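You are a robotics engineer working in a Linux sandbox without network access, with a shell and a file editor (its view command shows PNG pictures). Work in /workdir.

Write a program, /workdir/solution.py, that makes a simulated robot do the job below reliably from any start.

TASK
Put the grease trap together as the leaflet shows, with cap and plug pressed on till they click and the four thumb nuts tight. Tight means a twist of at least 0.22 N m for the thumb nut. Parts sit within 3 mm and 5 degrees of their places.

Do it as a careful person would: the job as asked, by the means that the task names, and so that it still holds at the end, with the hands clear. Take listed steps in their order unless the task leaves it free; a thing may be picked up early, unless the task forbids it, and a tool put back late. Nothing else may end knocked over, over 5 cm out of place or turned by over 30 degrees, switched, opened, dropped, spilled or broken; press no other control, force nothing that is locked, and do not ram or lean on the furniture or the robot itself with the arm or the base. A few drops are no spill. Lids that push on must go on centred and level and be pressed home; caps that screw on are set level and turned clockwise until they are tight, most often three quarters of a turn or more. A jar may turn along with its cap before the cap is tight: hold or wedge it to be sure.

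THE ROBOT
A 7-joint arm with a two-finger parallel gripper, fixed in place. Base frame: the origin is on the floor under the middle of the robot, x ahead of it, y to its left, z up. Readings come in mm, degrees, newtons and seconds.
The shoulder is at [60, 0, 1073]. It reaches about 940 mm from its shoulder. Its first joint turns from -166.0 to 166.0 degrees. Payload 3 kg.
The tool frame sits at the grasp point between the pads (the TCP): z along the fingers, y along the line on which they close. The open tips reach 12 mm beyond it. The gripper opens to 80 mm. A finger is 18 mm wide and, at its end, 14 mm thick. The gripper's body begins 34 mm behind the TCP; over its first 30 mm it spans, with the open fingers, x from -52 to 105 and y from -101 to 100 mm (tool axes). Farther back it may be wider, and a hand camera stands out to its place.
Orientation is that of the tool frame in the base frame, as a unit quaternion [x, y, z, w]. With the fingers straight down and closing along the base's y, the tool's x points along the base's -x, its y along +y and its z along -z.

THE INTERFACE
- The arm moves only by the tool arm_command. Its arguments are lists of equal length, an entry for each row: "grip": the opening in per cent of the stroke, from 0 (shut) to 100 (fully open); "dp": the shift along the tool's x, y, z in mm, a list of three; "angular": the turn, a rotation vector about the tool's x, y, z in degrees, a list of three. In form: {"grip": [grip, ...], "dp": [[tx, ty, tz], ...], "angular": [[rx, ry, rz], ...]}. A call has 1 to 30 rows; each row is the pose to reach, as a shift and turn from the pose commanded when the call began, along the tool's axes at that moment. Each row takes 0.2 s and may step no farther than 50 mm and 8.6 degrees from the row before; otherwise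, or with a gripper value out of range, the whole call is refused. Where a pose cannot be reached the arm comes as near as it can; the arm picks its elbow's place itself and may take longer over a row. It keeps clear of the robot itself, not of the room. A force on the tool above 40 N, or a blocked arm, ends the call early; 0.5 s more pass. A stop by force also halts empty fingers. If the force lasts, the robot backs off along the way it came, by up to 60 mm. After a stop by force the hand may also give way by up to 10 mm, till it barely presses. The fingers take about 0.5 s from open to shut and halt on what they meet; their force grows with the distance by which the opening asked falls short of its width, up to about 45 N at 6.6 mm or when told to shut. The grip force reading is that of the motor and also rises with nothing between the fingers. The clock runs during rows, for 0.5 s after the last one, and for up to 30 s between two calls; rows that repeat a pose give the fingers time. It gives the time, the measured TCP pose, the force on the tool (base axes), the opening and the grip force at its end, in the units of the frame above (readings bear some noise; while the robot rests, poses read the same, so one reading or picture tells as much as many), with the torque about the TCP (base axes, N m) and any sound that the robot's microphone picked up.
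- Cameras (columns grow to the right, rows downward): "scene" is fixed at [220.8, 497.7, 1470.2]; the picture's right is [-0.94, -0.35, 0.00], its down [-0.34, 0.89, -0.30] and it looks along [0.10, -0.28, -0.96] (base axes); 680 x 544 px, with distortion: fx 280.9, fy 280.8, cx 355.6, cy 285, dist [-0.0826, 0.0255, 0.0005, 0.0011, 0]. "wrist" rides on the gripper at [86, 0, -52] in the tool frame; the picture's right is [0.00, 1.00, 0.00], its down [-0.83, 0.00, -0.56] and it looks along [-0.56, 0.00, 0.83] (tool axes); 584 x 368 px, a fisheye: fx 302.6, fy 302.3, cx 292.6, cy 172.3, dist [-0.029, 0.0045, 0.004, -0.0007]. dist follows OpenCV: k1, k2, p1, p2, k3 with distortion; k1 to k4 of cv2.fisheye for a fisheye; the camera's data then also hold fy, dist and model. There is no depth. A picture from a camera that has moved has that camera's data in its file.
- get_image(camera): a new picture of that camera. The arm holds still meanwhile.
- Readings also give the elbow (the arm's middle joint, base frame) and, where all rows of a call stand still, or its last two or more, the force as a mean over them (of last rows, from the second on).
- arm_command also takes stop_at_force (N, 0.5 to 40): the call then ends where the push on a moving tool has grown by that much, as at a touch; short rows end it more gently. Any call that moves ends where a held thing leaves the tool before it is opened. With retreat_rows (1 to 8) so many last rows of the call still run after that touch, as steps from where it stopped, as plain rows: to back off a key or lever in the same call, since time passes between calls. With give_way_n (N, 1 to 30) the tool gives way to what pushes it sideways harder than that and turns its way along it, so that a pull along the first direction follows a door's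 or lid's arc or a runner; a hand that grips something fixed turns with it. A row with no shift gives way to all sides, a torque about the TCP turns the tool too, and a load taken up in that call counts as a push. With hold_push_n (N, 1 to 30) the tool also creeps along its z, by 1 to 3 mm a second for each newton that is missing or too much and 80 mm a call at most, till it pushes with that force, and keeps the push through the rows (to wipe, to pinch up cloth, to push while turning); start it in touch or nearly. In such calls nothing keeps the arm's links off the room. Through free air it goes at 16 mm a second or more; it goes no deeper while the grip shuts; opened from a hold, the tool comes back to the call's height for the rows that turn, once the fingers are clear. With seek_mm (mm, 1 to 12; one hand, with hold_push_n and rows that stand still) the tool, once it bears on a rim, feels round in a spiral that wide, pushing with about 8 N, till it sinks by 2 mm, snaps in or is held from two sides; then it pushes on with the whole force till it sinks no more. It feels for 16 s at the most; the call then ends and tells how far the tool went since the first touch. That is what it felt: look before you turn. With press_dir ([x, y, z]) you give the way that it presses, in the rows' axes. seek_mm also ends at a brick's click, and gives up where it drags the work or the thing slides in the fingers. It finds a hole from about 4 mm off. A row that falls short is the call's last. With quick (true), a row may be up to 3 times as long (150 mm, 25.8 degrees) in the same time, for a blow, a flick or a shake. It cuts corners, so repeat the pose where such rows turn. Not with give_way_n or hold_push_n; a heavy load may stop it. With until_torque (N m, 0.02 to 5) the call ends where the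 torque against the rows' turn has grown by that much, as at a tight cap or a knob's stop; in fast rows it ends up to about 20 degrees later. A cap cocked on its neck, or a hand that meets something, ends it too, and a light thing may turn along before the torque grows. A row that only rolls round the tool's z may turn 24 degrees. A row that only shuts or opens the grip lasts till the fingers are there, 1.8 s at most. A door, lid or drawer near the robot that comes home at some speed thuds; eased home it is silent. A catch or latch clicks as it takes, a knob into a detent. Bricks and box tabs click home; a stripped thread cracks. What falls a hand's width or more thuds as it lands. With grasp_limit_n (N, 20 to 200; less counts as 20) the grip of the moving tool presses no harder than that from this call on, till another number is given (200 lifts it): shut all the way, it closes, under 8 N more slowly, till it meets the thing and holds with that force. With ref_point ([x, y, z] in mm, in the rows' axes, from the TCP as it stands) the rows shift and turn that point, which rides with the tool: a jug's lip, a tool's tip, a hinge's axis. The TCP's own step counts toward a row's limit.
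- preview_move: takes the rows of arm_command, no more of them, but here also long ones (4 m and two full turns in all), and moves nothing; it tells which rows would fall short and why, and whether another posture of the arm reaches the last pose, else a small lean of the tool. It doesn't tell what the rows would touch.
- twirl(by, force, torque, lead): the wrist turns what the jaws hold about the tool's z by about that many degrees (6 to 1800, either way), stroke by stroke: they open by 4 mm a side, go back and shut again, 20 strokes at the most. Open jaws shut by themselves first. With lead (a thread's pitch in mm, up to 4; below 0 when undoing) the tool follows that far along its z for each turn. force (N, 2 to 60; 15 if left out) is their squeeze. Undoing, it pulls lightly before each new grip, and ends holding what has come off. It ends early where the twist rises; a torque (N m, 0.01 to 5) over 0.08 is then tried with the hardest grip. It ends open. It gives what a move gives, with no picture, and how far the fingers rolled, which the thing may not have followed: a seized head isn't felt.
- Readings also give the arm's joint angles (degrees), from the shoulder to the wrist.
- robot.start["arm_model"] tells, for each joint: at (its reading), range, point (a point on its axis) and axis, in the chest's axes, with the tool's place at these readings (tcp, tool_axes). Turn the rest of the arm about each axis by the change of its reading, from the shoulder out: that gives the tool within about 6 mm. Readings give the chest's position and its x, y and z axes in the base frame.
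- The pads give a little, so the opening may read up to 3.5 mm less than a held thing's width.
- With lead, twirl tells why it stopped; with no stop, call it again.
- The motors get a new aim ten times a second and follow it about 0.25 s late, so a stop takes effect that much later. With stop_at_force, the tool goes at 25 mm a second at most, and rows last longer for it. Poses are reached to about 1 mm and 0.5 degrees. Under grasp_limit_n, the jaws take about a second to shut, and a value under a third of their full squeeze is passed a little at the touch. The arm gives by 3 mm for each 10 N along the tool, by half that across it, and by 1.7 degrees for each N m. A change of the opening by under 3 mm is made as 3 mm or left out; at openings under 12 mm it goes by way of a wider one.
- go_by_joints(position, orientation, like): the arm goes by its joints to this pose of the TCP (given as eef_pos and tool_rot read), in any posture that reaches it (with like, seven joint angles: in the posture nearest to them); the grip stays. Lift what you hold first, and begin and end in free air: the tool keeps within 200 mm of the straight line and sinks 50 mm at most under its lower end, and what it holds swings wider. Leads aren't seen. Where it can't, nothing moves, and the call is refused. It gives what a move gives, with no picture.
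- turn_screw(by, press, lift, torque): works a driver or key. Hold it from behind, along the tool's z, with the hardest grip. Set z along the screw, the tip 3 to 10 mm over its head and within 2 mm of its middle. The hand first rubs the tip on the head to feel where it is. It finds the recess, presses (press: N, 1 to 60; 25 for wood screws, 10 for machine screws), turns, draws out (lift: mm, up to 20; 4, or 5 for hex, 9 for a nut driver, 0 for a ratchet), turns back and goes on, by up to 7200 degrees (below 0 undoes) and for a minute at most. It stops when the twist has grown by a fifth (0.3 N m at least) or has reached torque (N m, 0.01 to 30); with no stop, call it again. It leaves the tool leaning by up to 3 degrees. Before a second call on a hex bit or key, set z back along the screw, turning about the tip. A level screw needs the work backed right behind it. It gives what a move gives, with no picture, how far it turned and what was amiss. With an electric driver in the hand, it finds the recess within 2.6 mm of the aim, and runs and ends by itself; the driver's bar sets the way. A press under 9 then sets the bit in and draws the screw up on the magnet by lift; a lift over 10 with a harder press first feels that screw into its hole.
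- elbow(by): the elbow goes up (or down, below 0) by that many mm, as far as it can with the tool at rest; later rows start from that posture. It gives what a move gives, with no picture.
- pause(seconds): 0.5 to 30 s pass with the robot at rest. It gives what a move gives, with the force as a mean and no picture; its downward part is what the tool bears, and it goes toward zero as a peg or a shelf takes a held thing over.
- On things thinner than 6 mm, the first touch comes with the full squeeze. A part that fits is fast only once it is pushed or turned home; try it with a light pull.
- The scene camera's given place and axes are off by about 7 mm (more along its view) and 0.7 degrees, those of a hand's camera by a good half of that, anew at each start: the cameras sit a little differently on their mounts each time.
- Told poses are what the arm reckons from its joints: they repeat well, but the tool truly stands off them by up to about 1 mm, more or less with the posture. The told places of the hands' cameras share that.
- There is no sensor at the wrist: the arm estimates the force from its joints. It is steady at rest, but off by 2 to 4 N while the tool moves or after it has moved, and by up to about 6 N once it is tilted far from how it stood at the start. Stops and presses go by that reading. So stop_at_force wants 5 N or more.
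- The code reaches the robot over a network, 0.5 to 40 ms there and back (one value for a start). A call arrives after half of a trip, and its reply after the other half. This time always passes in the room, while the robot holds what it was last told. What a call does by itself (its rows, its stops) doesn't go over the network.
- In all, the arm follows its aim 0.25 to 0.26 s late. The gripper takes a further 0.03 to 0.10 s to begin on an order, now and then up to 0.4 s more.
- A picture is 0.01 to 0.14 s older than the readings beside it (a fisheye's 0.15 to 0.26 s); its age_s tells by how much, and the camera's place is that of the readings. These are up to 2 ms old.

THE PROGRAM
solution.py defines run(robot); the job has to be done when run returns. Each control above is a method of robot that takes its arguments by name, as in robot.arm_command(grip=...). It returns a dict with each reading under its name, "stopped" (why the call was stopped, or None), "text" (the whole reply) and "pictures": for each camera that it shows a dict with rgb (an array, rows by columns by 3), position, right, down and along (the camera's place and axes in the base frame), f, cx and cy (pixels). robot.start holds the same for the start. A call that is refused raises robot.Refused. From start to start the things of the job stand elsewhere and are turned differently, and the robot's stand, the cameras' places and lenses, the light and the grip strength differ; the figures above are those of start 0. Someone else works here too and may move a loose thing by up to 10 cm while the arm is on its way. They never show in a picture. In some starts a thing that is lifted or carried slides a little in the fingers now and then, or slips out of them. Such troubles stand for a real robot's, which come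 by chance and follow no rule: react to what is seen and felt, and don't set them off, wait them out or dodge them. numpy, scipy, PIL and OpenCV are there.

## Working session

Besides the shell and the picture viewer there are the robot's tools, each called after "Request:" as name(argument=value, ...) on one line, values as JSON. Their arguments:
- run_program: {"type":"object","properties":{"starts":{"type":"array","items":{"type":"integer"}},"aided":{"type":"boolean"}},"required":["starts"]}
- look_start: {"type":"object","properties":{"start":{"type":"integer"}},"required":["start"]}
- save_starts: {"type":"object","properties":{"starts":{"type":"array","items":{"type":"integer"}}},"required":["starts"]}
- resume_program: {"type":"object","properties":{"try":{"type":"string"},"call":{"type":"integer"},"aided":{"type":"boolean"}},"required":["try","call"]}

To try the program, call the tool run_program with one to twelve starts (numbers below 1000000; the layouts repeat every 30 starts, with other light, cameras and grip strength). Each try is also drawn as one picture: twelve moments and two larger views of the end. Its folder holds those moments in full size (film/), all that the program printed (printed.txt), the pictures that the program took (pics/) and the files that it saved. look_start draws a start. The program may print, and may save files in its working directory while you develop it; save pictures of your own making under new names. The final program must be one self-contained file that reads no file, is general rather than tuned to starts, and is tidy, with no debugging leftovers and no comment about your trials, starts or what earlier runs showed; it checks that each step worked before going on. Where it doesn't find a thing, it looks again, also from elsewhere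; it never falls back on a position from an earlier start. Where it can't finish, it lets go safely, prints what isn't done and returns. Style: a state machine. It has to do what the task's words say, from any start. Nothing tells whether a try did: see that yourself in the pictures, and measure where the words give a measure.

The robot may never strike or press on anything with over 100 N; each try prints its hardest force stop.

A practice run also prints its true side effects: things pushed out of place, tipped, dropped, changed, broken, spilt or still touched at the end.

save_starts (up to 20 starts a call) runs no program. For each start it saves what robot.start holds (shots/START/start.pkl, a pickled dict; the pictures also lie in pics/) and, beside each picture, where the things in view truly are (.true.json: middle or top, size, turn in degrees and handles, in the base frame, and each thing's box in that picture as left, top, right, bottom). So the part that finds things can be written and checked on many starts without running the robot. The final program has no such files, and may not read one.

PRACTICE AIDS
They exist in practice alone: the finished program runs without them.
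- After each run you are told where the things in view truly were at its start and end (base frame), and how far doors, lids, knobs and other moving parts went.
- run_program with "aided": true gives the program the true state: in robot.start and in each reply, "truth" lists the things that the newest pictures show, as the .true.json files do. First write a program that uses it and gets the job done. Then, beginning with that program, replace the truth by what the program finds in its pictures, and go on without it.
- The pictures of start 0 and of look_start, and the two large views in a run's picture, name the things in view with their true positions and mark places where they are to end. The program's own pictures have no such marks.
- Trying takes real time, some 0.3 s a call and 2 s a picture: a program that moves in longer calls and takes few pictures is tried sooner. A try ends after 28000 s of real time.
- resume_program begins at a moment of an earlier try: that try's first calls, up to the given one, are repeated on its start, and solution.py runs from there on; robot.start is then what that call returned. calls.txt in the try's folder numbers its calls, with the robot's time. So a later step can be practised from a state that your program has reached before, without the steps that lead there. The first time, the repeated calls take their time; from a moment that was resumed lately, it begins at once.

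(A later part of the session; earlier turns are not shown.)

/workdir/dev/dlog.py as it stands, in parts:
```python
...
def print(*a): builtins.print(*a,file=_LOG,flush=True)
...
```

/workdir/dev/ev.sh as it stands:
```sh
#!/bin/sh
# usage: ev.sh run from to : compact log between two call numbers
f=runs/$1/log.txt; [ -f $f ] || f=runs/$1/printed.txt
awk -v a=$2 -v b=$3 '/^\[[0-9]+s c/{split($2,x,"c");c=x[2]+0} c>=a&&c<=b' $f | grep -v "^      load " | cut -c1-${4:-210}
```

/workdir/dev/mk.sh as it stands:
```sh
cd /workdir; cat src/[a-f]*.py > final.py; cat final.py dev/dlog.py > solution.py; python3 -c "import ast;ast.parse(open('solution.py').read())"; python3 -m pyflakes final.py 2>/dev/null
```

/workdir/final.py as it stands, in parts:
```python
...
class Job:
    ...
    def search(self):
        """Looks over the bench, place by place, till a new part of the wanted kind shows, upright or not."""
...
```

Request:
run_program(starts=[210,211,212,213,214,215,216,217,218,219,220,221], aided=true)

```text
start 210: the program ran to its end; ended at 1622 s after 776 calls; force stops 0; side effects: none; picture: runs/054_start210/film.png
truly, at the start (base frame, mm): grease trap middle [511.0, 556.0, 828.0], turned -133.0 degrees; screen plate middle [717.0, 416.0, 817.0], turned -22.0 degrees; weir plate middle [689.0, 345.0, 817.0], turned -22.0 degrees; scum plate middle [703.0, 381.0, 817.0], turned -22.0 degrees; strainer basket middle [568.0, 256.0, 779.0], turned -161.0 degrees; dip pipe middle [394.0, 214.0, 799.0], turned -39.0 degrees; trap lid middle [154.0, 715.0, 756.0], turned -143.0 degrees; nylon washer middle [272.0, 575.0, 744.0], turned 125.0 degrees; nylon washer middle [354.0, 346.0, 744.0], turned 147.0 degrees; nylon washer middle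 [183.0, 435.0, 744.0], turned 64.0 degrees; nylon washer middle [513.0, 96.0, 744.0], turned -177.0 degrees; pipe cap middle [445.0, 327.0, 753.0], turned 159.0 degrees; sampling plug middle [701.0, 203.0, 752.0], turned 93.0 degrees; thumb nut middle [112.0, 477.0, 753.0], turned 78.0 degrees; thumb nut middle [261.0, 456.0, 753.0], turned 142.0 degrees; thumb nut middle [338.0, 432.0, 753.0], turned -30.0 degrees
truly, at the end (base frame, mm): grease trap middle [510.0, 556.0, 828.0], turned -133.0 degrees; trap lid middle [511.0, 557.0, 908.0], turned -133.0 degrees; nylon washer middle [636.0, 549.0, 901.0], turned 145.0 degrees; nylon washer middle [493.0, 682.0, 901.0], turned 55.0 degrees; nylon washer middle [385.0, 564.0, 901.0], turned -122.0 degrees; sampling plug middle [570.0, 621.0, 903.0], turned 129.0 degrees; thumb nut middle [493.0, 682.0, 919.0], turned 89.0 degrees; thumb nut middle [636.0, 548.0, 919.0], turned -93.0 degrees; thumb nut middle [384.0, 564.0, 919.0], turned 160.0 degrees; thumb nut middle [527.0, 431.0, 919.0], turned 79.0 degrees; grease trap leaflet middle [365.0, 906.0, 873.0], turned -43.0 degrees
SUMMARY 2332 r 1621.9 s  left 0

start 211: the program ran to its end; ended at 2256 s after 1083 calls; force stops 0; side effects: trap pipe cap on the floor; picture: runs/054_start211/film.png
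truly, at the start (base frame, mm): grease trap middle [354.0, 636.0, 828.0], turned -45.0 degrees; screen plate middle [718.0, 501.0, 817.0], turned -73.0 degrees; weir plate middle [645.0, 479.0, 817.0], turned -73.0 degrees; scum plate middle [681.0, 490.0, 817.0], turned -73.0 degrees; strainer basket middle [501.0, 409.0, 779.0], turned 32.0 degrees; dip pipe middle [566.0, 279.0, 799.0], turned 105.0 degrees; trap lid middle [80.0, 815.0, 756.0], turned -133.0 degrees; nylon washer middle [269.0, 430.0, 744.0], turned -48.0 degrees; nylon washer middle [260.0, 499.0, 744.0], turned 144.0 degrees; nylon washer middle [472.0, 195.0, 744.0], turned 153.0 degrees; nylon washer middle [515.0, 751.0, 744.0], turned -41.0 degrees; pipe cap middle [422.0, 332.0, 753.0], turned 152.0 degrees; sampling plug middle [331.0, 340.0, 752.0], turned 136.0 degrees; thumb nut middle [91.0, 597.0, 753.0], turned -105.0 degrees; thumb nut middle [194.0, 575.0, 753.0], turned 105.0 degrees; thumb nut middle [157.0, 522.0, 753.0], turned 157.0 degrees
truly, at the end (base frame, mm): grease trap middle [353.0, 637.0, 828.0], turned -45.0 degrees; trap lid middle [353.0, 638.0, 908.0], turned -45.0 degrees; nylon washer middle [340.0, 511.0, 901.0], turned -36.0 degrees; nylon washer middle [366.0, 763.0, 901.0], turned 125.0 degrees; nylon washer middle [479.0, 650.0, 901.0], turned -162.0 degrees; nylon washer middle [228.0, 624.0, 901.0], turned -130.0 degrees; pipe cap middle [-60.0, -904.0, 20.0], turned 28.0 degrees; sampling plug middle [291.0, 700.0, 903.0], turned 156.0 degrees; thumb nut middle [340.0, 511.0, 919.0], turned 26.0 degrees; thumb nut middle [366.0, 762.0, 919.0], turned 140.0 degrees; thumb nut middle [479.0, 649.0, 919.0], turned -79.0 degrees; thumb nut middle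 [227.0, 624.0, 919.0], turned 37.0 degrees
SUMMARY 3189 r 2256.2 s search:screen lost:basket tow:dip tow:dip lost:cap search:cap search:cap search:cap search:cap STUCK:Stuck('3 attempts to search for it have failed') set_down:washer left 0

start 212: the program ran to its end; ended at 1689 s after 834 calls; force stops 0; side effects: none; picture: runs/054_start212/film.png
truly, at the start (base frame, mm): grease trap middle [424.0, 636.0, 828.0], turned -45.0 degrees; screen plate middle [721.0, 481.0, 817.0], turned -68.0 degrees; weir plate middle [651.0, 452.0, 817.0], turned -68.0 degrees; scum plate middle [686.0, 467.0, 817.0], turned -68.0 degrees; strainer basket middle [570.0, 350.0, 779.0], turned 53.0 degrees; dip pipe middle [383.0, 376.0, 799.0], turned -51.0 degrees; trap lid middle [184.0, 848.0, 756.0], turned -137.0 degrees; nylon washer middle [237.0, 528.0, 744.0], turned 179.0 degrees; nylon washer middle [298.0, 555.0, 744.0], turned 51.0 degrees; nylon washer middle [156.0, 630.0, 744.0], turned -117.0 degrees; nylon washer middle [389.0, 462.0, 744.0], turned 145.0 degrees; pipe cap middle [450.0, 311.0, 753.0], turned 109.0 degrees; sampling plug middle [643.0, 217.0, 752.0], turned 142.0 degrees; thumb nut middle [217.0, 593.0, 753.0], turned -46.0 degrees; thumb nut middle [64.0, 664.0, 753.0], turned 107.0 degrees; thumb nut middle [307.0, 466.0, 753.0], turned -31.0 degrees
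truly, at the end (base frame, mm): grease trap middle [426.0, 638.0, 828.0], turned -45.0 degrees; trap lid middle [426.0, 639.0, 908.0], turned -44.0 degrees; nylon washer middle [414.0, 513.0, 901.0], turned -180.0 degrees; nylon washer middle [301.0, 625.0, 901.0], turned 87.0 degrees; nylon washer middle [438.0, 765.0, 901.0], turned 19.0 degrees; nylon washer middle [552.0, 653.0, 901.0], turned 164.0 degrees; sampling plug middle [363.0, 701.0, 903.0], turned -167.0 degrees; thumb nut middle [414.0, 512.0, 919.0], turned 119.0 degrees; thumb nut middle [438.0, 764.0, 919.0], turned 96.0 degrees; thumb nut middle [300.0, 625.0, 919.0], turned 124.0 degrees; thumb nut middle [552.0, 652.0, 919.0], turned -43.0 degrees
SUMMARY 2611 r 1688.5 s set_down:thumb left 0

start 213: the program ran to its end; ended at 1645 s after 780 calls; force stops 0; side effects: none; picture: runs/054_start213/film.png
truly, at the start (base frame, mm): grease trap middle [546.0, 510.0, 828.0], turned -136.0 degrees; screen plate middle [752.0, 322.0, 817.0], turned -48.0 degrees; weir plate middle [696.0, 271.0, 817.0], turned -48.0 degrees; scum plate middle [724.0, 296.0, 817.0], turned -48.0 degrees; strainer basket middle [594.0, 249.0, 779.0], turned 48.0 degrees; dip pipe middle [636.0, 36.0, 799.0], turned -96.0 degrees; trap lid middle [197.0, 735.0, 756.0], turned -126.0 degrees; nylon washer middle [385.0, 377.0, 744.0], turned 48.0 degrees; nylon washer middle [648.0, 117.0, 744.0], turned 162.0 degrees; nylon washer middle [504.0, 164.0, 744.0], turned 105.0 degrees; nylon washer middle [572.0, 152.0, 744.0], turned 42.0 degrees; pipe cap middle [390.0, 295.0, 753.0], turned 132.0 degrees; sampling plug middle [472.0, 225.0, 752.0], turned -7.0 degrees; thumb nut middle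 [113.0, 538.0, 753.0], turned -149.0 degrees; thumb nut middle [278.0, 566.0, 753.0], turned -108.0 degrees; thumb nut middle [241.0, 501.0, 753.0], turned 104.0 degrees
truly, at the end (base frame, mm): grease trap middle [546.0, 508.0, 828.0], turned -137.0 degrees; trap lid middle [546.0, 508.0, 908.0], turned -137.0 degrees; nylon washer middle [421.0, 524.0, 901.0], turned 70.0 degrees; nylon washer middle [671.0, 493.0, 901.0], turned -165.0 degrees; nylon washer middle [537.0, 634.0, 901.0], turned 87.0 degrees; sampling plug middle [610.0, 569.0, 903.0], turned 10.0 degrees; thumb nut middle [537.0, 635.0, 919.0], turned -32.0 degrees; thumb nut middle [671.0, 492.0, 919.0], turned -3.0 degrees; thumb nut middle [555.0, 382.0, 919.0], turned -134.0 degrees; thumb nut middle [420.0, 525.0, 919.0], turned -61.0 degrees
SUMMARY 2476 r 1645.0 s set_down:washer left 0

start 214: the program ran to its end; ended at 1655 s after 810 calls; force stops 0; side effects: none; picture: runs/054_start214/film.png
truly, at the start (base frame, mm): grease trap middle [352.0, 644.0, 828.0], turned -45.0 degrees; screen plate middle [681.0, 507.0, 817.0], turned -16.0 degrees; weir plate middle [660.0, 434.0, 817.0], turned -16.0 degrees; scum plate middle [670.0, 470.0, 817.0], turned -16.0 degrees; strainer basket middle [495.0, 370.0, 779.0], turned 148.0 degrees; dip pipe middle [637.0, 275.0, 799.0], turned -125.0 degrees; trap lid middle [19.0, 797.0, 756.0], turned -37.0 degrees; nylon washer middle [201.0, 531.0, 744.0], turned -136.0 degrees; nylon washer middle [310.0, 387.0, 744.0], turned -51.0 degrees; nylon washer middle [138.0, 625.0, 744.0], turned -75.0 degrees; nylon washer middle [279.0, 510.0, 744.0], turned 114.0 degrees; pipe cap middle [527.0, 225.0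, 753.0], turned -178.0 degrees; sampling plug middle [333.0, 318.0, 752.0], turned -174.0 degrees; thumb nut middle [209.0, 848.0, 753.0], turned -121.0 degrees; thumb nut middle [126.0, 552.0, 753.0], turned 109.0 degrees; thumb nut middle [312.0, 458.0, 753.0], turned -60.0 degrees
truly, at the end (base frame, mm): grease trap middle [352.0, 644.0, 828.0], turned -45.0 degrees; trap lid middle [353.0, 644.0, 908.0], turned -45.0 degrees; nylon washer middle [340.0, 518.0, 901.0], turned -127.0 degrees; nylon washer middle [364.0, 769.0, 901.0], turned -61.0 degrees; nylon washer middle [478.0, 657.0, 901.0], turned -40.0 degrees; nylon washer middle [227.0, 630.0, 901.0], turned 150.0 degrees; sampling plug middle [291.0, 706.0, 903.0], turned -151.0 degrees; thumb nut middle [227.0, 630.0, 919.0], turned -98.0 degrees; thumb nut middle [364.0, 769.0, 919.0], turned 117.0 degrees; thumb nut middle [478.0, 657.0, 919.0], turned 41.0 degrees; thumb nut middle [340.0, 518.0, 919.0], turned -100.0 degrees
SUMMARY 2541 r 1654.7 s search:screen set_down:thumb left 0

start 215: the program ran to its end; ended at 1618 s after 749 calls; force stops 0; side effects: none; picture: runs/054_start215/film.png
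truly, at the start (base frame, mm): grease trap middle [504.0, 494.0, 828.0], turned -46.0 degrees; screen plate middle [827.0, 379.0, 817.0], turned -27.0 degrees; weir plate middle [793.0, 311.0, 817.0], turned -27.0 degrees; scum plate middle [810.0, 345.0, 817.0], turned -27.0 degrees; strainer basket middle [672.0, 220.0, 779.0], turned 97.0 degrees; dip pipe middle [589.0, 123.0, 799.0], turned -57.0 degrees; trap lid middle [182.0, 725.0, 756.0], turned -172.0 degrees; nylon washer middle [311.0, 381.0, 744.0], turned -46.0 degrees; nylon washer middle [402.0, 248.0, 744.0], turned -99.0 degrees; nylon washer middle [517.0, 154.0, 744.0], turned 47.0 degrees; nylon washer middle [254.0, 391.0, 744.0], turned -145.0 degrees; pipe cap middle [724.0, 98.0, 753.0], turned -54.0 degrees; sampling plug middle [494.0, 231.0, 752.0], turned 90.0 degrees; thumb nut middle [274.0, 496.0, 753.0], turned 95.0 degrees; thumb nut middle [291.0, 430.0, 753.0], turned 135.0 degrees; thumb nut middle [362.0, 404.0, 753.0], turned -155.0 degrees
truly, at the end (base frame, mm): grease trap middle [504.0, 494.0, 828.0], turned -46.0 degrees; trap lid middle [505.0, 494.0, 908.0], turned -46.0 degrees; nylon washer middle [378.0, 484.0, 901.0], turned -38.0 degrees; nylon washer middle [490.0, 369.0, 901.0], turned -91.0 degrees; nylon washer middle [518.0, 620.0, 901.0], turned 90.0 degrees; nylon washer middle [630.0, 505.0, 901.0], turned -162.0 degrees; sampling plug middle [443.0, 558.0, 903.0], turned 133.0 degrees; thumb nut middle [630.0, 505.0, 919.0], turned -112.0 degrees; thumb nut middle [519.0, 620.0, 919.0], turned -82.0 degrees; thumb nut middle [489.0, 368.0, 919.0], turned 4.0 degrees; thumb nut middle [378.0, 484.0, 919.0], turned -64.0 degrees
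SUMMARY 2421 r 1617.5 s back_off:screen back_off:basket left 0

start 216: the program ran to its end; ended at 1596 s after 741 calls; force stops 0; side effects: none; picture: runs/054_start216/film.png
truly, at the start (base frame, mm): grease trap middle [460.0, 460.0, 828.0], turned -45.0 degrees; screen plate middle [776.0, 273.0, 817.0], turned -49.0 degrees; weir plate middle [718.0, 223.0, 817.0], turned -49.0 degrees; scum plate middle [747.0, 248.0, 817.0], turned -49.0 degrees; strainer basket middle [593.0, 203.0, 779.0], turned 41.0 degrees; dip pipe middle [560.0, 98.0, 799.0], turned -68.0 degrees; trap lid middle [150.0, 703.0, 756.0], turned -116.0 degrees; nylon washer middle [280.0, 320.0, 744.0], turned 134.0 degrees; nylon washer middle [298.0, 365.0, 744.0], turned 28.0 degrees; nylon washer middle [386.0, 330.0, 744.0], turned 153.0 degrees; nylon washer middle [697.0, 407.0, 744.0], turned 38.0 degrees; pipe cap middle [650.0, 60.0, 753.0], turned -43.0 degrees; sampling plug middle [399.0, 170.0, 752.0], turned -50.0 degrees; thumb nut middle [276.0, 417.0, 753.0], turned 124.0 degrees; thumb nut middle [317.0, 280.0, 753.0], turned 23.0 degrees; thumb nut middle [451.0, 248.0, 753.0], turned 142.0 degrees
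truly, at the end (base frame, mm): grease trap middle [458.0, 459.0, 828.0], turned -45.0 degrees; trap lid middle [457.0, 460.0, 908.0], turned -45.0 degrees; nylon washer middle [471.0, 585.0, 901.0], turned 109.0 degrees; nylon washer middle [445.0, 334.0, 901.0], turned 19.0 degrees; nylon washer middle [333.0, 448.0, 901.0], turned 180.0 degrees; nylon washer middle [584.0, 472.0, 901.0], turned -38.0 degrees; sampling plug middle [395.0, 522.0, 903.0], turned -4.0 degrees; thumb nut middle [584.0, 471.0, 919.0], turned -92.0 degrees; thumb nut middle [472.0, 585.0, 919.0], turned 178.0 degrees; thumb nut middle [332.0, 447.0, 919.0], turned -54.0 degrees; thumb nut middle [445.0, 333.0, 919.0], turned -146.0 degrees
SUMMARY 2433 r 1595.9 s  left 0

start 217: the program ran to its end; ended at 1531 s after 742 calls; force stops 0; side effects: none; picture: runs/054_start217/film.png
truly, at the start (base frame, mm): grease trap middle [371.0, 558.0, 828.0], turned -46.0 degrees; screen plate middle [721.0, 473.0, 817.0], turned -44.0 degrees; weir plate middle [669.0, 419.0, 817.0], turned -44.0 degrees; scum plate middle [695.0, 446.0, 817.0], turned -44.0 degrees; strainer basket middle [544.0, 347.0, 779.0], turned 25.0 degrees; dip pipe middle [453.0, 168.0, 799.0], turned -27.0 degrees; trap lid middle [104.0, 756.0, 756.0], turned -124.0 degrees; nylon washer middle [217.0, 503.0, 744.0], turned 34.0 degrees; nylon washer middle [562.0, 143.0, 744.0], turned -34.0 degrees; nylon washer middle [418.0, 312.0, 744.0], turned 86.0 degrees; nylon washer middle [182.0, 433.0, 744.0], turned 7.0 degrees; pipe cap middle [676.0, 257.0, 753.0], turned 119.0 degrees; sampling plug middle [282.0, 432.0, 752.0], turned -41.0 degrees; thumb nut middle [323.0, 365.0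, 753.0], turned 50.0 degrees; thumb nut middle [116.0, 521.0, 753.0], turned 160.0 degrees; thumb nut middle [462.0, 263.0, 753.0], turned -98.0 degrees
truly, at the end (base frame, mm): grease trap middle [370.0, 559.0, 828.0], turned -46.0 degrees; trap lid middle [370.0, 559.0, 908.0], turned -46.0 degrees; nylon washer middle [244.0, 549.0, 901.0], turned 72.0 degrees; nylon washer middle [496.0, 569.0, 901.0], turned 16.0 degrees; nylon washer middle [385.0, 685.0, 901.0], turned 90.0 degrees; nylon washer middle [355.0, 433.0, 901.0], turned -1.0 degrees; sampling plug middle [309.0, 622.0, 903.0], turned 0.0 degrees; thumb nut middle [244.0, 548.0, 919.0], turned -129.0 degrees; thumb nut middle [355.0, 433.0, 919.0], turned -70.0 degrees; thumb nut middle [496.0, 569.0, 919.0], turned 69.0 degrees; thumb nut middle [385.0, 684.0, 919.0], turned 18.0 degrees
SUMMARY 2249 r 1530.7 s  left 0

start 218: the program ran to its end; ended at 1610 s after 763 calls; force stops 0; side effects: none; picture: runs/054_start218/film.png
truly, at the start (base frame, mm): grease trap middle [358.0, 563.0, 828.0], turned -46.0 degrees; screen plate middle [681.0, 439.0, 817.0], turned -18.0 degrees; weir plate middle [657.0, 366.0, 817.0], turned -18.0 degrees; scum plate middle [669.0, 403.0, 817.0], turned -18.0 degrees; strainer basket middle [513.0, 346.0, 779.0], turned 44.0 degrees; dip pipe middle [439.0, 161.0, 799.0], turned -25.0 degrees; trap lid middle [93.0, 768.0, 756.0], turned -124.0 degrees; nylon washer middle [176.0, 530.0, 744.0], turned -93.0 degrees; nylon washer middle [313.0, 297.0, 744.0], turned -159.0 degrees; nylon washer middle [502.0, 208.0, 744.0], turned 113.0 degrees; nylon washer middle [567.0, 236.0, 744.0], turned -74.0 degrees; pipe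 cap middle [546.0, 158.0, 753.0], turned -31.0 degrees; sampling plug middle [460.0, 290.0, 752.0], turned -142.0 degrees; thumb nut middle [108.0, 511.0, 753.0], turned -113.0 degrees; thumb nut middle [-20.0, 597.0, 753.0], turned -54.0 degrees; thumb nut middle [186.0, 444.0, 753.0], turned 151.0 degrees
truly, at the end (base frame, mm): grease trap middle [357.0, 562.0, 828.0], turned -46.0 degrees; trap lid middle [357.0, 561.0, 908.0], turned -45.0 degrees; nylon washer middle [232.0, 551.0, 901.0], turned -57.0 degrees; nylon washer middle [483.0, 573.0, 901.0], turned -144.0 degrees; nylon washer middle [344.0, 437.0, 901.0], turned 161.0 degrees; nylon washer middle [370.0, 687.0, 901.0], turned -19.0 degrees; sampling plug middle [295.0, 624.0, 903.0], turned -117.0 degrees; thumb nut middle [343.0, 436.0, 919.0], turned 27.0 degrees; thumb nut middle [371.0, 688.0, 919.0], turned 68.0 degrees; thumb nut middle [483.0, 574.0, 919.0], turned -76.0 degrees; thumb nut middle [231.0, 550.0, 919.0], turned 61.0 degrees
SUMMARY 2283 r 1610.5 s set_down:thumb left 0

start 219: the program ran to its end; ended at 1661 s after 800 calls; force stops 0; side effects: none; picture: runs/054_start219/film.png
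truly, at the start (base frame, mm): grease trap middle [462.0, 303.0, 828.0], turned -47.0 degrees; screen plate middle [837.0, 129.0, 817.0], turned -52.0 degrees; weir plate middle [777.0, 82.0, 817.0], turned -52.0 degrees; scum plate middle [807.0, 105.0, 817.0], turned -52.0 degrees; strainer basket middle [659.0, 36.0, 779.0], turned 69.0 degrees; dip pipe middle [484.0, 2.0, 799.0], turned 18.0 degrees; trap lid middle [175.0, 520.0, 756.0], turned 18.0 degrees; nylon washer middle [528.0, 77.0, 744.0], turned -59.0 degrees; nylon washer middle [402.0, 29.0, 744.0], turned 163.0 degrees; nylon washer middle [760.0, 320.0, 744.0], turned -89.0 degrees; nylon washer middle [554.0, -79.0, 744.0], turned 20.0 degrees; pipe cap middle [609.0, -113.0, 753.0], turned 102.0 degrees; sampling plug middle [708.0, -98.0, 752.0], turned 131.0 degrees; thumb nut middle [269.0, 260.0, 753.0], turned -157.0 degrees; thumb nut middle [312.0, 209.0, 753.0], turned 147.0 degrees; thumb nut middle [394.0, 125.0, 753.0], turned 9.0 degrees
truly, at the end (base frame, mm): grease trap middle [462.0, 302.0, 828.0], turned -47.0 degrees; trap lid middle [462.0, 301.0, 908.0], turned -47.0 degrees; nylon washer middle [445.0, 176.0, 901.0], turned -127.0 degrees; nylon washer middle [479.0, 427.0, 901.0], turned -146.0 degrees; nylon washer middle [336.0, 293.0, 901.0], turned -55.0 degrees; nylon washer middle [588.0, 310.0, 901.0], turned 71.0 degrees; sampling plug middle [402.0, 366.0, 903.0], turned -147.0 degrees; thumb nut middle [479.0, 427.0, 919.0], turned 36.0 degrees; thumb nut middle [445.0, 176.0, 919.0], turned -68.0 degrees; thumb nut middle [588.0, 310.0, 919.0], turned 163.0 degrees; thumb nut middle [336.0, 293.0, 919.0], turned -127.0 degrees
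SUMMARY 2401 r 1660.7 s back_off:plug left 0

start 220: the program ran to its end; ended at 1705 s after 636 calls; force stops 0; side effects: none; picture: runs/054_start220/film.png
truly, at the start (base frame, mm): grease trap middle [549.0, 516.0, 828.0], turned -45.0 degrees; screen plate middle [858.0, 389.0, 817.0], turned -17.0 degrees; weir plate middle [836.0, 316.0, 817.0], turned -17.0 degrees; scum plate middle [847.0, 353.0, 817.0], turned -17.0 degrees; strainer basket middle [700.0, 281.0, 779.0], turned 39.0 degrees; dip pipe middle [638.0, 172.0, 799.0], turned 167.0 degrees; trap lid middle [229.0, 731.0, 756.0], turned -119.0 degrees; nylon washer middle [618.0, 258.0, 744.0], turned -144.0 degrees; nylon washer middle [630.0, 96.0, 744.0], turned 132.0 degrees; nylon washer middle [404.0, 334.0, 744.0], turned -81.0 degrees; nylon washer middle [454.0, 399.0, 744.0], turned 179.0 degrees; pipe cap middle [534.0, 214.0, 753.0], turned -82.0 degrees; sampling plug middle [770.0, 170.0, 752.0], turned 163.0 degrees; thumb nut middle [347.0, 476.0, 753.0], turned 61.0 degrees; thumb nut middle [273.0, 512.0, 753.0], turned -174.0 degrees; thumb nut middle [404.0, 431.0, 753.0], turned -12.0 degrees
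truly, at the end (base frame, mm): grease trap middle [547.0, 514.0, 828.0], turned -44.0 degrees; screen plate middle [513.0, 546.0, 818.0], turned 46.0 degrees; weir plate middle [551.0, 510.0, 818.0], turned 46.0 degrees; scum plate middle [601.0, 464.0, 825.0], turned 140.0 degrees; strainer basket middle [478.0, 578.0, 845.0], turned -44.0 degrees; trap lid middle [305.0, 700.0, 756.0], turned -115.0 degrees; nylon washer middle [618.0, 258.0, 744.0], turned -144.0 degrees; nylon washer middle [630.0, 96.0, 744.0], turned 132.0 degrees; nylon washer middle [404.0, 334.0, 744.0], turned -81.0 degrees; nylon washer middle [454.0, 399.0, 744.0], turned 179.0 degrees; pipe cap middle [619.0, 446.0, 870.0], turned -2.0 degrees; sampling plug middle [770.0, 170.0, 752.0], turned 163.0 degrees; thumb nut middle [347.0, 476.0, 753.0], turned 61.0 degrees; thumb nut middle [273.0, 512.0, 753.0], turned -174.0 degrees; thumb nut middle [404.0, 431.0, 753.0], turned -12.0 degrees; thumb nut middle [296.0, 407.0, 753.0], turned 88.0 degrees
SUMMARY 1877 r 1704.8 s draw_out:scum lost:scum retake:scum retake:scum back_off:scum retake:scum search:scum STUCK:Stuck('30 attempts to find it have failed') draw_out:lid set_down:lid draw_out:lid set_down:lid draw_out:lid set_down:lid draw_out:lid set_down:lid draw_out:lid set_down:lid back_off:lid search:lid draw_out:lid set_down:lid draw_out:lid STUCK:Stuck('6 attempts to seat it have failed') left 10

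start 221: the program ran to its end; ended at 3021 s after 1216 calls; force stops 0; side effects: none; picture: runs/054_start221/film.png
truly, at the start (base frame, mm): grease trap middle [368.0, 559.0, 828.0], turned -45.0 degrees; screen plate middle [703.0, 485.0, 817.0], turned -54.0 degrees; weir plate middle [641.0, 440.0, 817.0], turned -54.0 degrees; scum plate middle [672.0, 462.0, 817.0], turned -54.0 degrees; strainer basket middle [541.0, 357.0, 779.0], turned 67.0 degrees; dip pipe middle [514.0, 164.0, 799.0], turned 40.0 degrees; trap lid middle [44.0, 778.0, 756.0], turned 84.0 degrees; nylon washer middle [62.0, 511.0, 744.0], turned 131.0 degrees; nylon washer middle [251.0, 369.0, 744.0], turned -129.0 degrees; nylon washer middle [288.0, 410.0, 744.0], turned 143.0 degrees; nylon washer middle [675.0, 298.0, 744.0], turned 141.0 degrees; pipe cap middle [388.0, 253.0, 753.0], turned 145.0 degrees; sampling plug middle [478.0, 258.0, 752.0], turned 117.0 degrees; thumb nut middle [103.0, 548.0, 753.0], turned 135.0 degrees; thumb nut middle [145.0, 508.0, 753.0], turned -167.0 degrees; thumb nut middle [218.0, 471.0, 753.0], turned 144.0 degrees
truly, at the end (base frame, mm): grease trap middle [367.0, 556.0, 828.0], turned -46.0 degrees; trap lid middle [368.0, 556.0, 908.0], turned -45.0 degrees; nylon washer middle [381.0, 682.0, 901.0], turned 125.0 degrees; nylon washer middle [354.0, 431.0, 901.0], turned -128.0 degrees; nylon washer middle [493.0, 568.0, 901.0], turned -180.0 degrees; sampling plug middle [306.0, 619.0, 903.0], turned 158.0 degrees; thumb nut middle [381.0, 682.0, 919.0], turned -70.0 degrees; thumb nut middle [353.0, 430.0, 919.0], turned 48.0 degrees; thumb nut middle [493.0, 567.0, 919.0], turned -92.0 degrees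; thumb nut middle [210.0, 619.0, 753.0], turned -136.0 degrees; plate stand middle [672.0, 462.0, 758.0], turned -54.0 degrees; grease trap leaflet middle [354.0, 937.0, 873.0], turned -44.0 degrees
SUMMARY 3586 r 3020.6 s back_off:washer back_off:washer back_off:washer back_off:washer back_off:washer search:washer back_off:washer search:washer back_off:washer back_off:washer back_off:washer back_off:washer search:washer STUCK:Stuck("the arm's way is blocked") set_down:thumb step_back:thumb lost:thumb search:thumb back_off:thumb back_off:thumb back_off:thumb back_off:thumb search:thumb back_off:thumb back_off:thumb back_off:thumb back_off:thumb STUCK:Stuck('30 attempts to find it have failed') left 0
```

```bash
cd /workdir; grep -n "scum" runs/054_start220/log.txt | grep -E "^\S*\[" | head -3; sh dev/ev.sh 054_start220 68 125 175 | grep -v noted | head -70
```

```text
77:[196s c82 301r] go_on scum plate 
78:[196s c82 301r] find scum plate 
84:[203s c86 312r] approach scum plate at [847.2 354.9 748. ] tilt 0 pitch -20 roll 0 off 15 slant 0 swerve 0 aside False spin 138 room 12
[170s c71 269r] bring weir plate held [-35.8   0.  134. ] open 4.0 F [ 1.   1.  -0.9]
    look v021_bring [ 521.7  480.4 1066.2] spin -1 err [0.  0.5 0. ] q3 4.8
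      truth held [-0.7  0.3 70. ] 0 weir plate
      fit measure_held [ 1.3 -0.1  0.5  0.1  0.4  0.1] sup 1.00 shown 0.31
      fit track_trap [ 0.2  0.1  0.   0.   0.  -0.2] sup 0.85 shown 0.94
[174s c74 274r] insert weir plate 
[190s c77 294r] release weir plate over 7.8 F [ 4.9  7.5 -1.3] xy [1.3 0.1]
[193s c80 298r] check weir plate sounds 
    look v022_check [ 523.5  517.4 1010.6] spin -62 err [-1.1 -1.6  0.6] q3 -4.5
      fit track_trap [ 0.  -0.2  0.   0.   0.   0.1] sup 0.96 shown 0.64
      fit_part shows_seated [553.9 511.7 747.4] tilt 0 [ 0.3 -0.2 -0.6  0.   0.  -0.1] sup 0.59 shown 1.00
[196s c82 301r] go_on scum plate 
[196s c82 301r] find scum plate 
    look v023_find [ 762.3  314.7 1040.7] spin -0 err [-2.1 -3.   0.7] q3 -2.1
    look v024_find [ 785.8  256.9 1040.9] spin 95 err [-1.9 -2.9  0.9] q3 10.7
      fit_part confirm [847.2 354.9 748. ] tilt 0 [-0.1 -0.4  0.   0.   0.  -0.2] sup 1.00 shown 0.97
[203s c86 312r] approach scum plate at [847.2 354.9 748. ] tilt 0 pitch -20 roll 0 off 15 slant 0 swerve 0 aside False spin 138 room 12
    look v025_approach [831.4 356.6 930.5] spin 138 err [-1.4 -2.7  1.5] q3 9.9
      fit_part approach [847.  354.7 748. ] tilt 0 [-0.1 -0.2  0.   0.   0.   0.1] sup 0.99 shown 0.97
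      view sup 0.98
[217s c89 320r] take scum plate 
[228s c93 328r] bring scum plate held [-30.9   0.  130. ] open 3.2 F [-0.5  1.4 -2.2]
    look v026_bring [ 577.4  462.3 1068.2] spin 183 err [-1.8 -1.9  0.5] q3 32.0
      truth held [-6.4  1.6 54.5] 1 scum plate
      fit measure_held [-0.3 -0.  -5.4  0.1  3.1  0.4] sup 0.46 shown 0.41
      fit measure_held [ 0.  -0.1 -0.1  0.3  0.   0.1] sup 0.50 shown 0.38
      fit measure_held [-0.2 -0.  -4.6  0.1  2.3  0.6] sup 0.42 shown 0.44
      fit measure_held [-0.  -0.1 -0.1  0.3  0.2 -0.2] sup 0.50 shown 0.38
      fit measure_held [-0.4  1.  -0.6  0.6  1.2  1.1] sup 1.00 shown 0.44
      fit track_trap [ 0.7  0.4  0.   0.   0.  -0. ] sup 0.96 shown 0.91
[234s c97 334r] insert scum plate 
      >> 249.0 [568.2 453.6 947.8] [-0.1  2.2  0.9] open 3.2 ['the tool went since the first touch: [-7.1, -6.7, -19.9]', 'stopped in row 5: it sank and bears again, or is hel
[254s c105 357r] draw_out scum plate over 70.7 F [-0.8  3.1  1.1] xy [ 7.2 -0.6]
    look v027_draw_out [ 502.6  465.  1079.5] spin 0 err [ 0.9 -0.1  0.3] q3 18.4
      truth held [25.1 -2.1 69.4] 2 scum plate
      fit track_trap [ 0. -0.  0.  0.  0.  0.] sup 0.86 shown 0.90
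[266s c109 368r] bring scum plate held [-51.5  -1.  123.9] open 3.0 F [ 2.1  1.6 -1.5]
    look v028_bring [ 577.2  462.7 1067.8] spin 182 err [ 0.3 -0.4 -0.2] q3 34.5
      truth held [24.1 -0.8 69.2] 29 scum plate
      fit measure_held [ 0.2  0.7  1.3  0.   0.6 -0.2] sup 0.77 shown 0.44
      fit track_trap [ 0.8  0.2  0.   0.   0.  -0.1] sup 0.93 shown 0.80
[275s c113 376r] insert scum plate 
      >> 287.9 [573.8 456.4 950.6] [ 0.6  2.5 -0.3] open 3.0 ['the tool went since the first touch: [-2.6, -4.2, -7.1]', 'stopped in row 5: it sank and bears again, or is held
[291s c120 394r] lost scum plate at [574.2 456.7 949.6] local [ 58.8 -24.2 209.6]
    look v029_lost [ 522.9  411.  1079.9] spin 0 err [ 1.   0.8 -0.1] q3 10.9
      truth screen plate [516.0, 549.0, 818.0] tilt 0 local [-47.7  -0.4  78. ]
      truth weir plate [553.0, 513.0, 818.0] tilt 0 local [ 3.9  0.5 78. ]
      truth scum plate [587.0, 472.0, 825.0] tilt 90 local [57.  -4.3 85. ]
[301s c125 404r] check scum plate sounds 
    look v030_check [ 562.8  484.4 1009.1] spin -62 err [ 0.7  0.6 -0.9] q3 4.3
      truth screen plate [516.0, 549.0, 818.0] tilt 0 local [-47.7  -0.4  78. ]
      truth weir plate [553.0, 513.0, 818.0] tilt 0 local [ 3.9  0.5 78. ]
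      truth scum plate [587.0, 472.0, 825.0] tilt 90 local [57.  -4.3 85. ]
      fit track_trap [-1.2  0.   0.   0.   0.   0.3] sup 0.80 shown 0.62
      fit_part shows_seated [590.2 474.2 748. ] tilt 0 [-0.8 -1.   0.   0.   0.  -0.3] sup 0.11 shown 1.00
    look v031_check [ 588.8  445.9 1009.7] spin 47 err [ 0.4  0.4 -0.3] q3 17.6
      truth screen plate [516.0, 549.0, 818.0] tilt 0 local [-46.5  -0.2  78. ]
      truth weir plate [553.0, 513.0, 818.0] tilt 0 local [ 5.1  0.4 78. ]
      truth scum plate [587.0, 472.0, 825.0] tilt 90 local [58.1 -4.6 85. ]
      fit track_trap [ 0.9  0.1  0.   0.   0.  -0. ] sup 0.89 shown 0.81
      fit_part shows_seated [590.9 475.  748. ] tilt 0 [ 0.2 -0.1 -0.   0.   0.  -0. ] sup 0.02 shown 1.00
    look v032_check [ 610.8  452.6 1010.5] spin 92 err [0.1 0.1 0.5] q3 2.1
      truth screen plate [516.0, 549.0, 818.0] tilt 0 local [-47.4  -0.3  78. ]
      truth weir plate [553.0, 513.0, 818.0] tilt 0 local [ 4.2  0.3 78. ]
      truth scum plate [587.0, 472.0, 825.0] tilt 90 local [57.2 -4.7 85. ]
      fit track_trap [-0.3  0.   0.   0.   0.   0.1] sup 0.93 shown 0.67
      fit_part shows_seated [591.3 478.1 748.3] tilt 0 [ 2.6  1.5  0.3  0.   0.  -0.5] sup 0.25 shown 1.00
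    look v033_check [ 568.2  455.2 1009.3] spin 0 err [ 0.   0.  -0.7] q3 -11.6
      truth screen plate [516.0, 549.0, 818.0] tilt 0 local [-47.1  -0.3  78. ]
      truth weir plate [553.0, 513.0, 818.0] tilt 0 local [ 4.5  0.3 78. ]
```

```bash
cd /workdir && grep -E "^\[|>>|truth (held|pipe cap)" runs/054_start211/log.txt | grep -A14 -m1 "approach cap" | cut -c1-200; echo ......; grep -E "^\[|>>" runs/054_start221/log.txt | grep -B3 -A12 -m1 "back_off washer" | cut -c1-220
```

```text
[607s c244 767r] approach cap at [422.1 333.1 740. ] tilt 0 pitch 0 roll 0 off 0 slant 0 swerve 0 aside False spin 10 room 12
[621s c247 774r] take cap 
[632s c251 782r] bring cap held [ 0.   0.  29.1] open 37.9 F [-0.8  1.3 -1.7]
      >> 633.9 [430.8 383.1 973.3] [ 0.2 -0.6 -1.7] open 0.0 ['heard: thud, thud', 'stopped in row 3: the held thing left the tool; the commanded pose is now the measured one']
[634s c252 783r] lost cap at [430.8 383.1 973.3] local [ 233.2 -125.1  233.3]
      truth pipe cap [-54.0, -901.0, 20.0] tilt 90 local [  792.8 -1378.4  -720. ]
[639s c257 789r] find cap 
[639s c257 789r] search cap 
[732s c309 912r] find cap 
      truth pipe cap [-60.0, -904.0, 20.0] tilt 90 local [  790.7 -1384.8  -720. ]
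      truth pipe cap [-60.0, -904.0, 20.0] tilt 90 local [  790.7 -1384.8  -720. ]
[741s c313 922r] find cap 
      truth pipe cap [-60.0, -904.0, 20.0] tilt 90 local [  790.7 -1384.8  -720. ]
      truth pipe cap [-60.0, -904.0, 20.0] tilt 90 local [  790.7 -1384.8  -720. ]
[748s c317 932r] find cap 
......
[728s c349 809r] find washer 
[735s c353 822r] approach washer at [288.6 409.8 740. ] tilt 0 pitch 8 roll 0 off 0 slant 1 swerve 0 aside False spin 0 room 11
[750s c356 829r] take washer 
[756s c360 833r] back_off washer 
[760s c361 835r] find washer 
[770s c368 860r] find washer 
[784s c375 884r] approach washer at [374.  405.7 740. ] tilt 0 pitch 28 roll 0 off 0 slant 1 swerve 0 aside False spin -10 room -2
[808s c380 897r] back_off washer 
[811s c381 899r] find washer 
[821s c388 917r] approach washer at [373.7 405.5 740. ] tilt 0 pitch 28 roll 0 off 0 slant 1 swerve 0.3 aside False spin 30 room -3
[844s c394 930r] take washer 
[847s c395 943r] back_off washer 
[852s c396 951r] find washer 
[860s c403 970r] approach washer at [373.9 405.2 740. ] tilt 0 pitch 28 roll 0 off 0 slant 1 swerve 0 aside False spin 10 room -4
[881s c406 989r] take washer 
[884s c407 1002r] back_off washer 
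```

```bash
cd /workdir && sh dev/mk.sh; cp final.py solution.py && python3 dev/lint.py && ls -l --time-style=full-iso runs/054_start221/log.txt && tail -3 solution.py
```

```text
undefined set()
unused set()
lines 2108 long 0
-rw-r--r-- 1 agent agent 129086 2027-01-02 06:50:59.119936381 +0000 runs/054_start221/log.txt

def run(robot):
    Job(robot).run()
```

Request:
run_program(starts=[222])

```text
start 222: the program ran to its end; ended at 1536 s after 747 calls; force stops 0; side effects: none; picture: runs/055_start222/film.png
truly, at the start (base frame, mm): grease trap middle [517.0, 453.0, 828.0], turned -50.0 degrees; screen plate middle [874.0, 334.0, 817.0], turned -40.0 degrees; weir plate middle [825.0, 276.0, 817.0], turned -40.0 degrees; scum plate middle [849.0, 305.0, 817.0], turned -40.0 degrees; strainer basket middle [754.0, 221.0, 779.0], turned 39.0 degrees; dip pipe middle [682.0, 41.0, 799.0], turned -114.0 degrees; trap lid middle [257.0, 669.0, 756.0], turned -138.0 degrees; nylon washer middle [367.0, 285.0, 744.0], turned 173.0 degrees; nylon washer middle [590.0, 170.0, 744.0], turned 123.0 degrees; nylon washer middle [458.0, 234.0, 744.0], turned 42.0 degrees; nylon washer middle [748.0, 97.0, 744.0], turned 5.0 degrees; pipe cap middle [603.0, 72.0, 753.0], turned -59.0 degrees; sampling plug middle [652.0, 145.0, 752.0], turned 167.0 degrees; thumb nut middle [253.0, 443.0, 753.0], turned 148.0 degrees; thumb nut middle [303.0, 402.0, 753.0], turned 131.0 degrees; thumb nut middle [343.0, 353.0, 753.0], turned 128.0 degrees
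truly, at the end (base frame, mm): grease trap middle [516.0, 451.0, 828.0], turned -50.0 degrees; trap lid middle [516.0, 451.0, 908.0], turned -50.0 degrees; nylon washer middle [539.0, 576.0, 901.0], turned -164.0 degrees; nylon washer middle [643.0, 454.0, 901.0], turned 157.0 degrees; nylon washer middle [390.0, 450.0, 901.0], turned 69.0 degrees; nylon washer middle [493.0, 327.0, 901.0], turned 32.0 degrees; sampling plug middle [459.0, 518.0, 903.0], turned -140.0 degrees; thumb nut middle [539.0, 576.0, 919.0], turned -23.0 degrees; thumb nut middle [493.0, 327.0, 919.0], turned -38.0 degrees; thumb nut middle [643.0, 453.0, 919.0], turned -101.0 degrees; thumb nut middle [390.0, 449.0, 919.0], turned -56.0 degrees
The grease trap is together.
```

```bash
cd /workdir && python3 - <<'E'
import glob,re,numpy as np
E=[];ep=[]
for f in sorted(glob.glob('runs/05[14]*/log.txt')):
    st='';prev=[];inep=False
    for l in open(f):
        if l.startswith('['): prev=(prev+[l.split('] ')[1][:46].strip()])[-4:]
        m=re.search(r'look (v\d+_\w+) .* err \[(.*?)\]',l)
        if m:
            e=np.array(m.group(2).split(),float); n=np.linalg.norm(e); E.append(n)
            if n>2.0 and not inep: ep.append([f.split('/')[1],m.group(1),e,prev[-3:-1],1]); inep=True
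            elif n>1.6 and inep: ep[-1][-1]+=1
            else: inep=False
E=np.array(E); print(len(E),np.percentile(E,[50,75,90,95,99]).round(2))
long=[e for e in ep if e[-1]>1]; print(len(ep),len(long))
for e in long[:40]: print(*e)
E
grep -h "stopped in row" runs/054*/log.txt | sed -E 's/.*stopped in row [0-9]+//' | sed -E 's/[0-9.]+/N/g' | cut -c1-130 | sort | uniq -c | sort -rn | head
```

```text
3354 [0.51 0.73 1.35 2.23 4.16]
82 51
051_start162 v129_tighten [-2.6  2.  -0.7] ['check thumb nut sounds', 'go_on thumb nut'] 3
051_start163 v084_find [-0.2 -2.4 -1.7] ['check thumb nut sounds', 'go_on thumb nut'] 4
051_start163 v089_find [-0.4 -3.2 -1.3] ['check thumb nut sounds', 'go_on thumb nut'] 4
051_start166 v032_find [1.  1.5 1.3] ['check screen plate sounds', 'go_on weir plate'] 2
051_start166 v107_set_down [-1.  -2.4 -0.8] ['take thumb nut', 'bring thumb nut held [-0.3  0.  23.4'] 2
051_start167 v079_find [ 2.7 -3.7 -0.3] ['check thumb nut sounds', 'go_on thumb nut'] 4
051_start169 v105_tighten [-1.3  1.6 -1.5] ['check thumb nut sounds', 'go_on thumb nut'] 7
051_start174 v191_check [-1.9  0.1 -0.9] ['screw thumb nut over 8.9 F [1.2 0.3 0.9', 'release thumb nut over -0.9 F [-1.5 -0.1 -3.1'] 2
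051_start176 v085_find [ 2.6 -3.5  0.1] ['check thumb nut sounds', 'go_on thumb nut'] 4
051_start176 v095_find [ 0.5 -3.8 -1.6] ['check thumb nut sounds', 'go_on thumb nut'] 4
051_start179 v039_find [ 0.3 -0.6 -2. ] ['go_on dip pipe', 'gather dip pipe'] 2
051_start179 v063_find [-1.1  0.2 -1.8] ['check washer sounds', 'go_on washer'] 2
051_start181 v085_find [ 1.9 -0.8 -1.1] ['check washer sounds', 'go_on washer'] 4
051_start181 v105_find [ 1.8 -1.6  0.7] ['check thumb nut sounds', 'go_on thumb nut'] 4
051_start181 v110_find [-0.1 -2.  -0.4] ['check thumb nut sounds', 'go_on thumb nut'] 4
051_start181 v115_find [ 3.3 -3.   0.2] ['check thumb nut sounds', 'go_on thumb nut'] 18
051_start182 v054_check [  0.7   0.4 -17.3] ['release plug over 1.4 F [-1.   1.1  5.7', 'press plug'] 4
051_start182 v106_tighten [-0.1  1.5 -1.6] ['inspect thumb nut', 'go_on thumb nut'] 4
051_start186 v113_retake [ 0.6  2.7 -0.6] ['take dip pipe', 'back_off dip pipe'] 3
051_start186 v149_set_down [-2.3 -1.6  0.9] ['insert lid', 'draw_out lid over 8.7 F [-1.2  0.2 -3.6'] 3
051_start189 v045_find [ 0.2 -0.8 -2.6] ['back_off cap', 'find cap'] 2
051_start189 v075_find [ 2.   0.5 -0.6] ['check washer sounds', 'go_on washer'] 3
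054_start210 v080_find [ 3.2 -2.7  0.2] ['check thumb nut sounds', 'go_on thumb nut'] 4
054_start210 v090_find [ 2.8 -4.8 -2. ] ['check thumb nut sounds', 'go_on thumb nut'] 4
054_start210 v098_inspect [-1.5  0.1 -1.4] ['go_on thumb nut', 'tighten thumb nut'] 2
054_start211 v198_approach [-1.  -1.5 -1.1] ['go_on thumb nut', 'find thumb nut'] 2
054_start211 v206_tighten [-0.9  1.7 -1.4] ['check thumb nut sounds', 'go_on thumb nut'] 7
054_start212 v095_find [3.9 0.1 0.6] ['check thumb nut sounds', 'go_on thumb nut'] 18
054_start213 v085_find [ 0.7 -2.5 -1.6] ['check thumb nut sounds', 'go_on thumb nut'] 4
054_start214 v082_find [ 3.7 -1.9 -0.9] ['check thumb nut sounds', 'go_on thumb nut'] 4
054_start214 v092_find [-1.6 -3.9  0. ] ['check thumb nut sounds', 'go_on thumb nut'] 5
054_start215 v093_find [-1.  -2.6  0. ] ['check thumb nut sounds', 'go_on thumb nut'] 4
054_start216 v076_check [ 0.7 -0.5 -2. ] ['screw thumb nut over 7.6 F [ 0.4 -0.4  2.9', 'release thumb nut over -1.3 F [-0.6 -0.3  2.'] 2
054_start216 v082_find [-0.4 -2.7 -0.7] ['check thumb nut sounds', 'go_on thumb nut'] 5
054_start217 v092_approach [ 0.8 -1.9 -0.7] ['go_on thumb nut', 'find thumb nut'] 2
054_start218 v087_find [-3.1 -3.1 -0.1] ['check thumb nut sounds', 'go_on thumb nut'] 4
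054_start219 v034_gather [ 1.1  1.5 -1.7] ['check basket sounds', 'go_on dip pipe'] 2
054_start219 v090_check [ 0.  -0.4 -2.3] ['screw thumb nut over 7.6 F [ 0.4 -1.  -0.7', 'release thumb nut over -0.1 F [-4.3  4.7  0.8'] 2
054_start220 v022_check [-1.1 -1.6  0.6] ['insert weir plate', 'release weir plate over 7.8 F [ 4.9  7.5 -1.3'] 5
054_start220 v146_set_down [-0.5  1.2  2.6] ['insert lid', 'draw_out lid over 7.0 F [-1.6  3.1 -5.3'] 2
     39 : the torque grew by the amount asked; the commanded pose is now the measured one']
     22 : it sank and bears again, or is held from two sides; the commanded pose is now the measured one']
      5 : the arm was blocked (arm near the robot's body); the commanded pose is now the measured one"]
      3 : the held thing left the tool; the commanded pose is now the measured one']
```

```bash
cd /workdir && sh dev/ev.sh 054_start221 349 383 190 | grep -v "truth nylon washer \[[0-9. ,]*90[12]" | head -42; grep -n -E "tool_rot|opening" runs/054_start221/calls.txt | head -2; sed -n '356,364p' runs/054_start221/calls.txt | cut -c1-200
```

```text
[728s c349 809r] go_on washer 
[728s c349 809r] find washer 
    look v070_find [ 255.4  349.  1039.3] spin 0 err [ 0.6 -0.2 -0.7] q3 11.2
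    look v071_find [ 350.2  376.5 1040.1] spin 99 err [0.2 0.3 0.1] q3 -3.4
      noted
      noted
      fit_part confirm [288.6 409.8 740. ] tilt 0 [0.3 0.  0.  0.  0.  0. ] sup 0.76 shown 1.00
[735s c353 822r] approach washer at [288.6 409.8 740. ] tilt 0 pitch 8 roll 0 off 0 slant 1 swerve 0 aside False spin 0 room 11
    look v072_approach [286.4 405.6 804.6] spin 0 err [ 0.6  0.7 -0.2] q3 6.1
      fit_part approach [288.8 410.  740. ] tilt 0 [0.2 0.2 0.  0.  0.  0. ] sup 0.81 shown 1.00
      view sup 0.81
[750s c356 829r] take washer 
[756s c360 833r] back_off washer 
[760s c361 835r] find washer 
    look v073_find [ 218.7  408.8 1039.9] spin -68 err [-0.1 -0.2 -0.1] q3 2.4
      truth nylon washer [374.0, 406.0, 744.0] tilt 0 local [ 110.4 -104.7    4. ]
    look v074_find [ 307.6  342.3 1039.9] spin 52 err [-0.3 -0.4 -0.1] q3 -19.1
      truth nylon washer [374.0, 406.0, 744.0] tilt 0 local [ 110.4 -104.7    4. ]
      noted wash(289,410)0.70 wash(373,406)0.39 wash(596,162F)0.23 wash(578,130F)0.22 wash(302,782F)0.17
      noted wash(289,410)0.30 wash(-137,195)0.15 thum(-148,669)0.35 wash(374,406)0.84 wash(522,513F)0.17 thum(431,749)0.19
      fit_part confirm [287.  408.5 740. ] tilt 0 [-1.8 -1.5  0.   0.   0.   0. ] sup 0.02 shown 1.00
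      fit_fallen confirm [287.2 406.  753. ] tilt 90 [-1.5  0.5  0.   0.   0.  -7.2] sup 0.04 shown 1.00
      fit_part confirm [286.9 408.3 740. ] tilt 0 [-0.1 -0.1  0.   0.2 -0.2  0. ] sup 0.02 shown 1.00
[770s c368 860r] find washer 
    look v075_find [ 331.2  350.4 1039.7] spin 0 err [ 0.1  0.2 -0.3] q3 -11.8
      truth nylon washer [374.0, 406.0, 744.0] tilt 0 local [ 110.4 -104.7    4. ]
    look v076_find [ 429.3  362.7 1039.8] spin 97 err [ 0.   0.  -0.2] q3 0.2
      truth nylon washer [374.0, 406.0, 744.0] tilt 0 local [ 110.4 -104.7    4. ]
      noted wash(660,172)0.33 wash(374,406)1.24 wash(596,162F)0.06 wash(582,125F)0.32 wash(551,504F)0.15
      noted wash(374,406)1.50 wash(551,504F)0.03
      fit_part confirm [374.  405.7 740. ] tilt 0 [-0.2  0.1  0.   0.   0.   0. ] sup 0.77 shown 1.00
      fit_fallen confirm [373.4 403.5 753. ] tilt 90 [-0.9  2.4  0.   0.   0.   7.1] sup 0.50 shown 1.00
      fit_part confirm [374.3 406.9 738.6] tilt 8 [ 0.3  1.2 -1.4  6.6 -4.4  0. ] sup 0.88 shown 1.00
[784s c375 884r] approach washer at [374.  405.7 740. ] tilt 0 pitch 28 roll 0 off 0 slant 1 swerve 0 aside False spin -10 room -2
[808s c380 897r] back_off washer 
[811s c381 899r] find washer 
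    look v077_find [ 304.7  415.4 1040.1] spin -67 err [0.  0.3 0.1] q3 3.5
      truth nylon washer [374.0, 406.0, 744.0] tilt 0 local [ 110.4 -104.7    4. ]
    look v078_find [ 382.8  336.4 1040.2] spin 51 err [-0.1  0.2  0.2] q3 -13.0
      truth nylon washer [374.0, 406.0, 744.0] tilt 0 local [ 110.4 -104.7    4. ]
      noted wash(605,166F)0.17 wash(582,132F)0.48 wash(253,781F)0.23 wash(786,431)0.16
      noted thum(242,876)0.19
356 753.6 s arm_command
357 754.5 s arm_command
358 755.2 s arm_command
359 756.1 s arm_command
360 759.5 s arm_command
361 762.4 s arm_command
362 763.1 s arm_command
363 764.4 s go_by_joints
364 765.3 s arm_command
```

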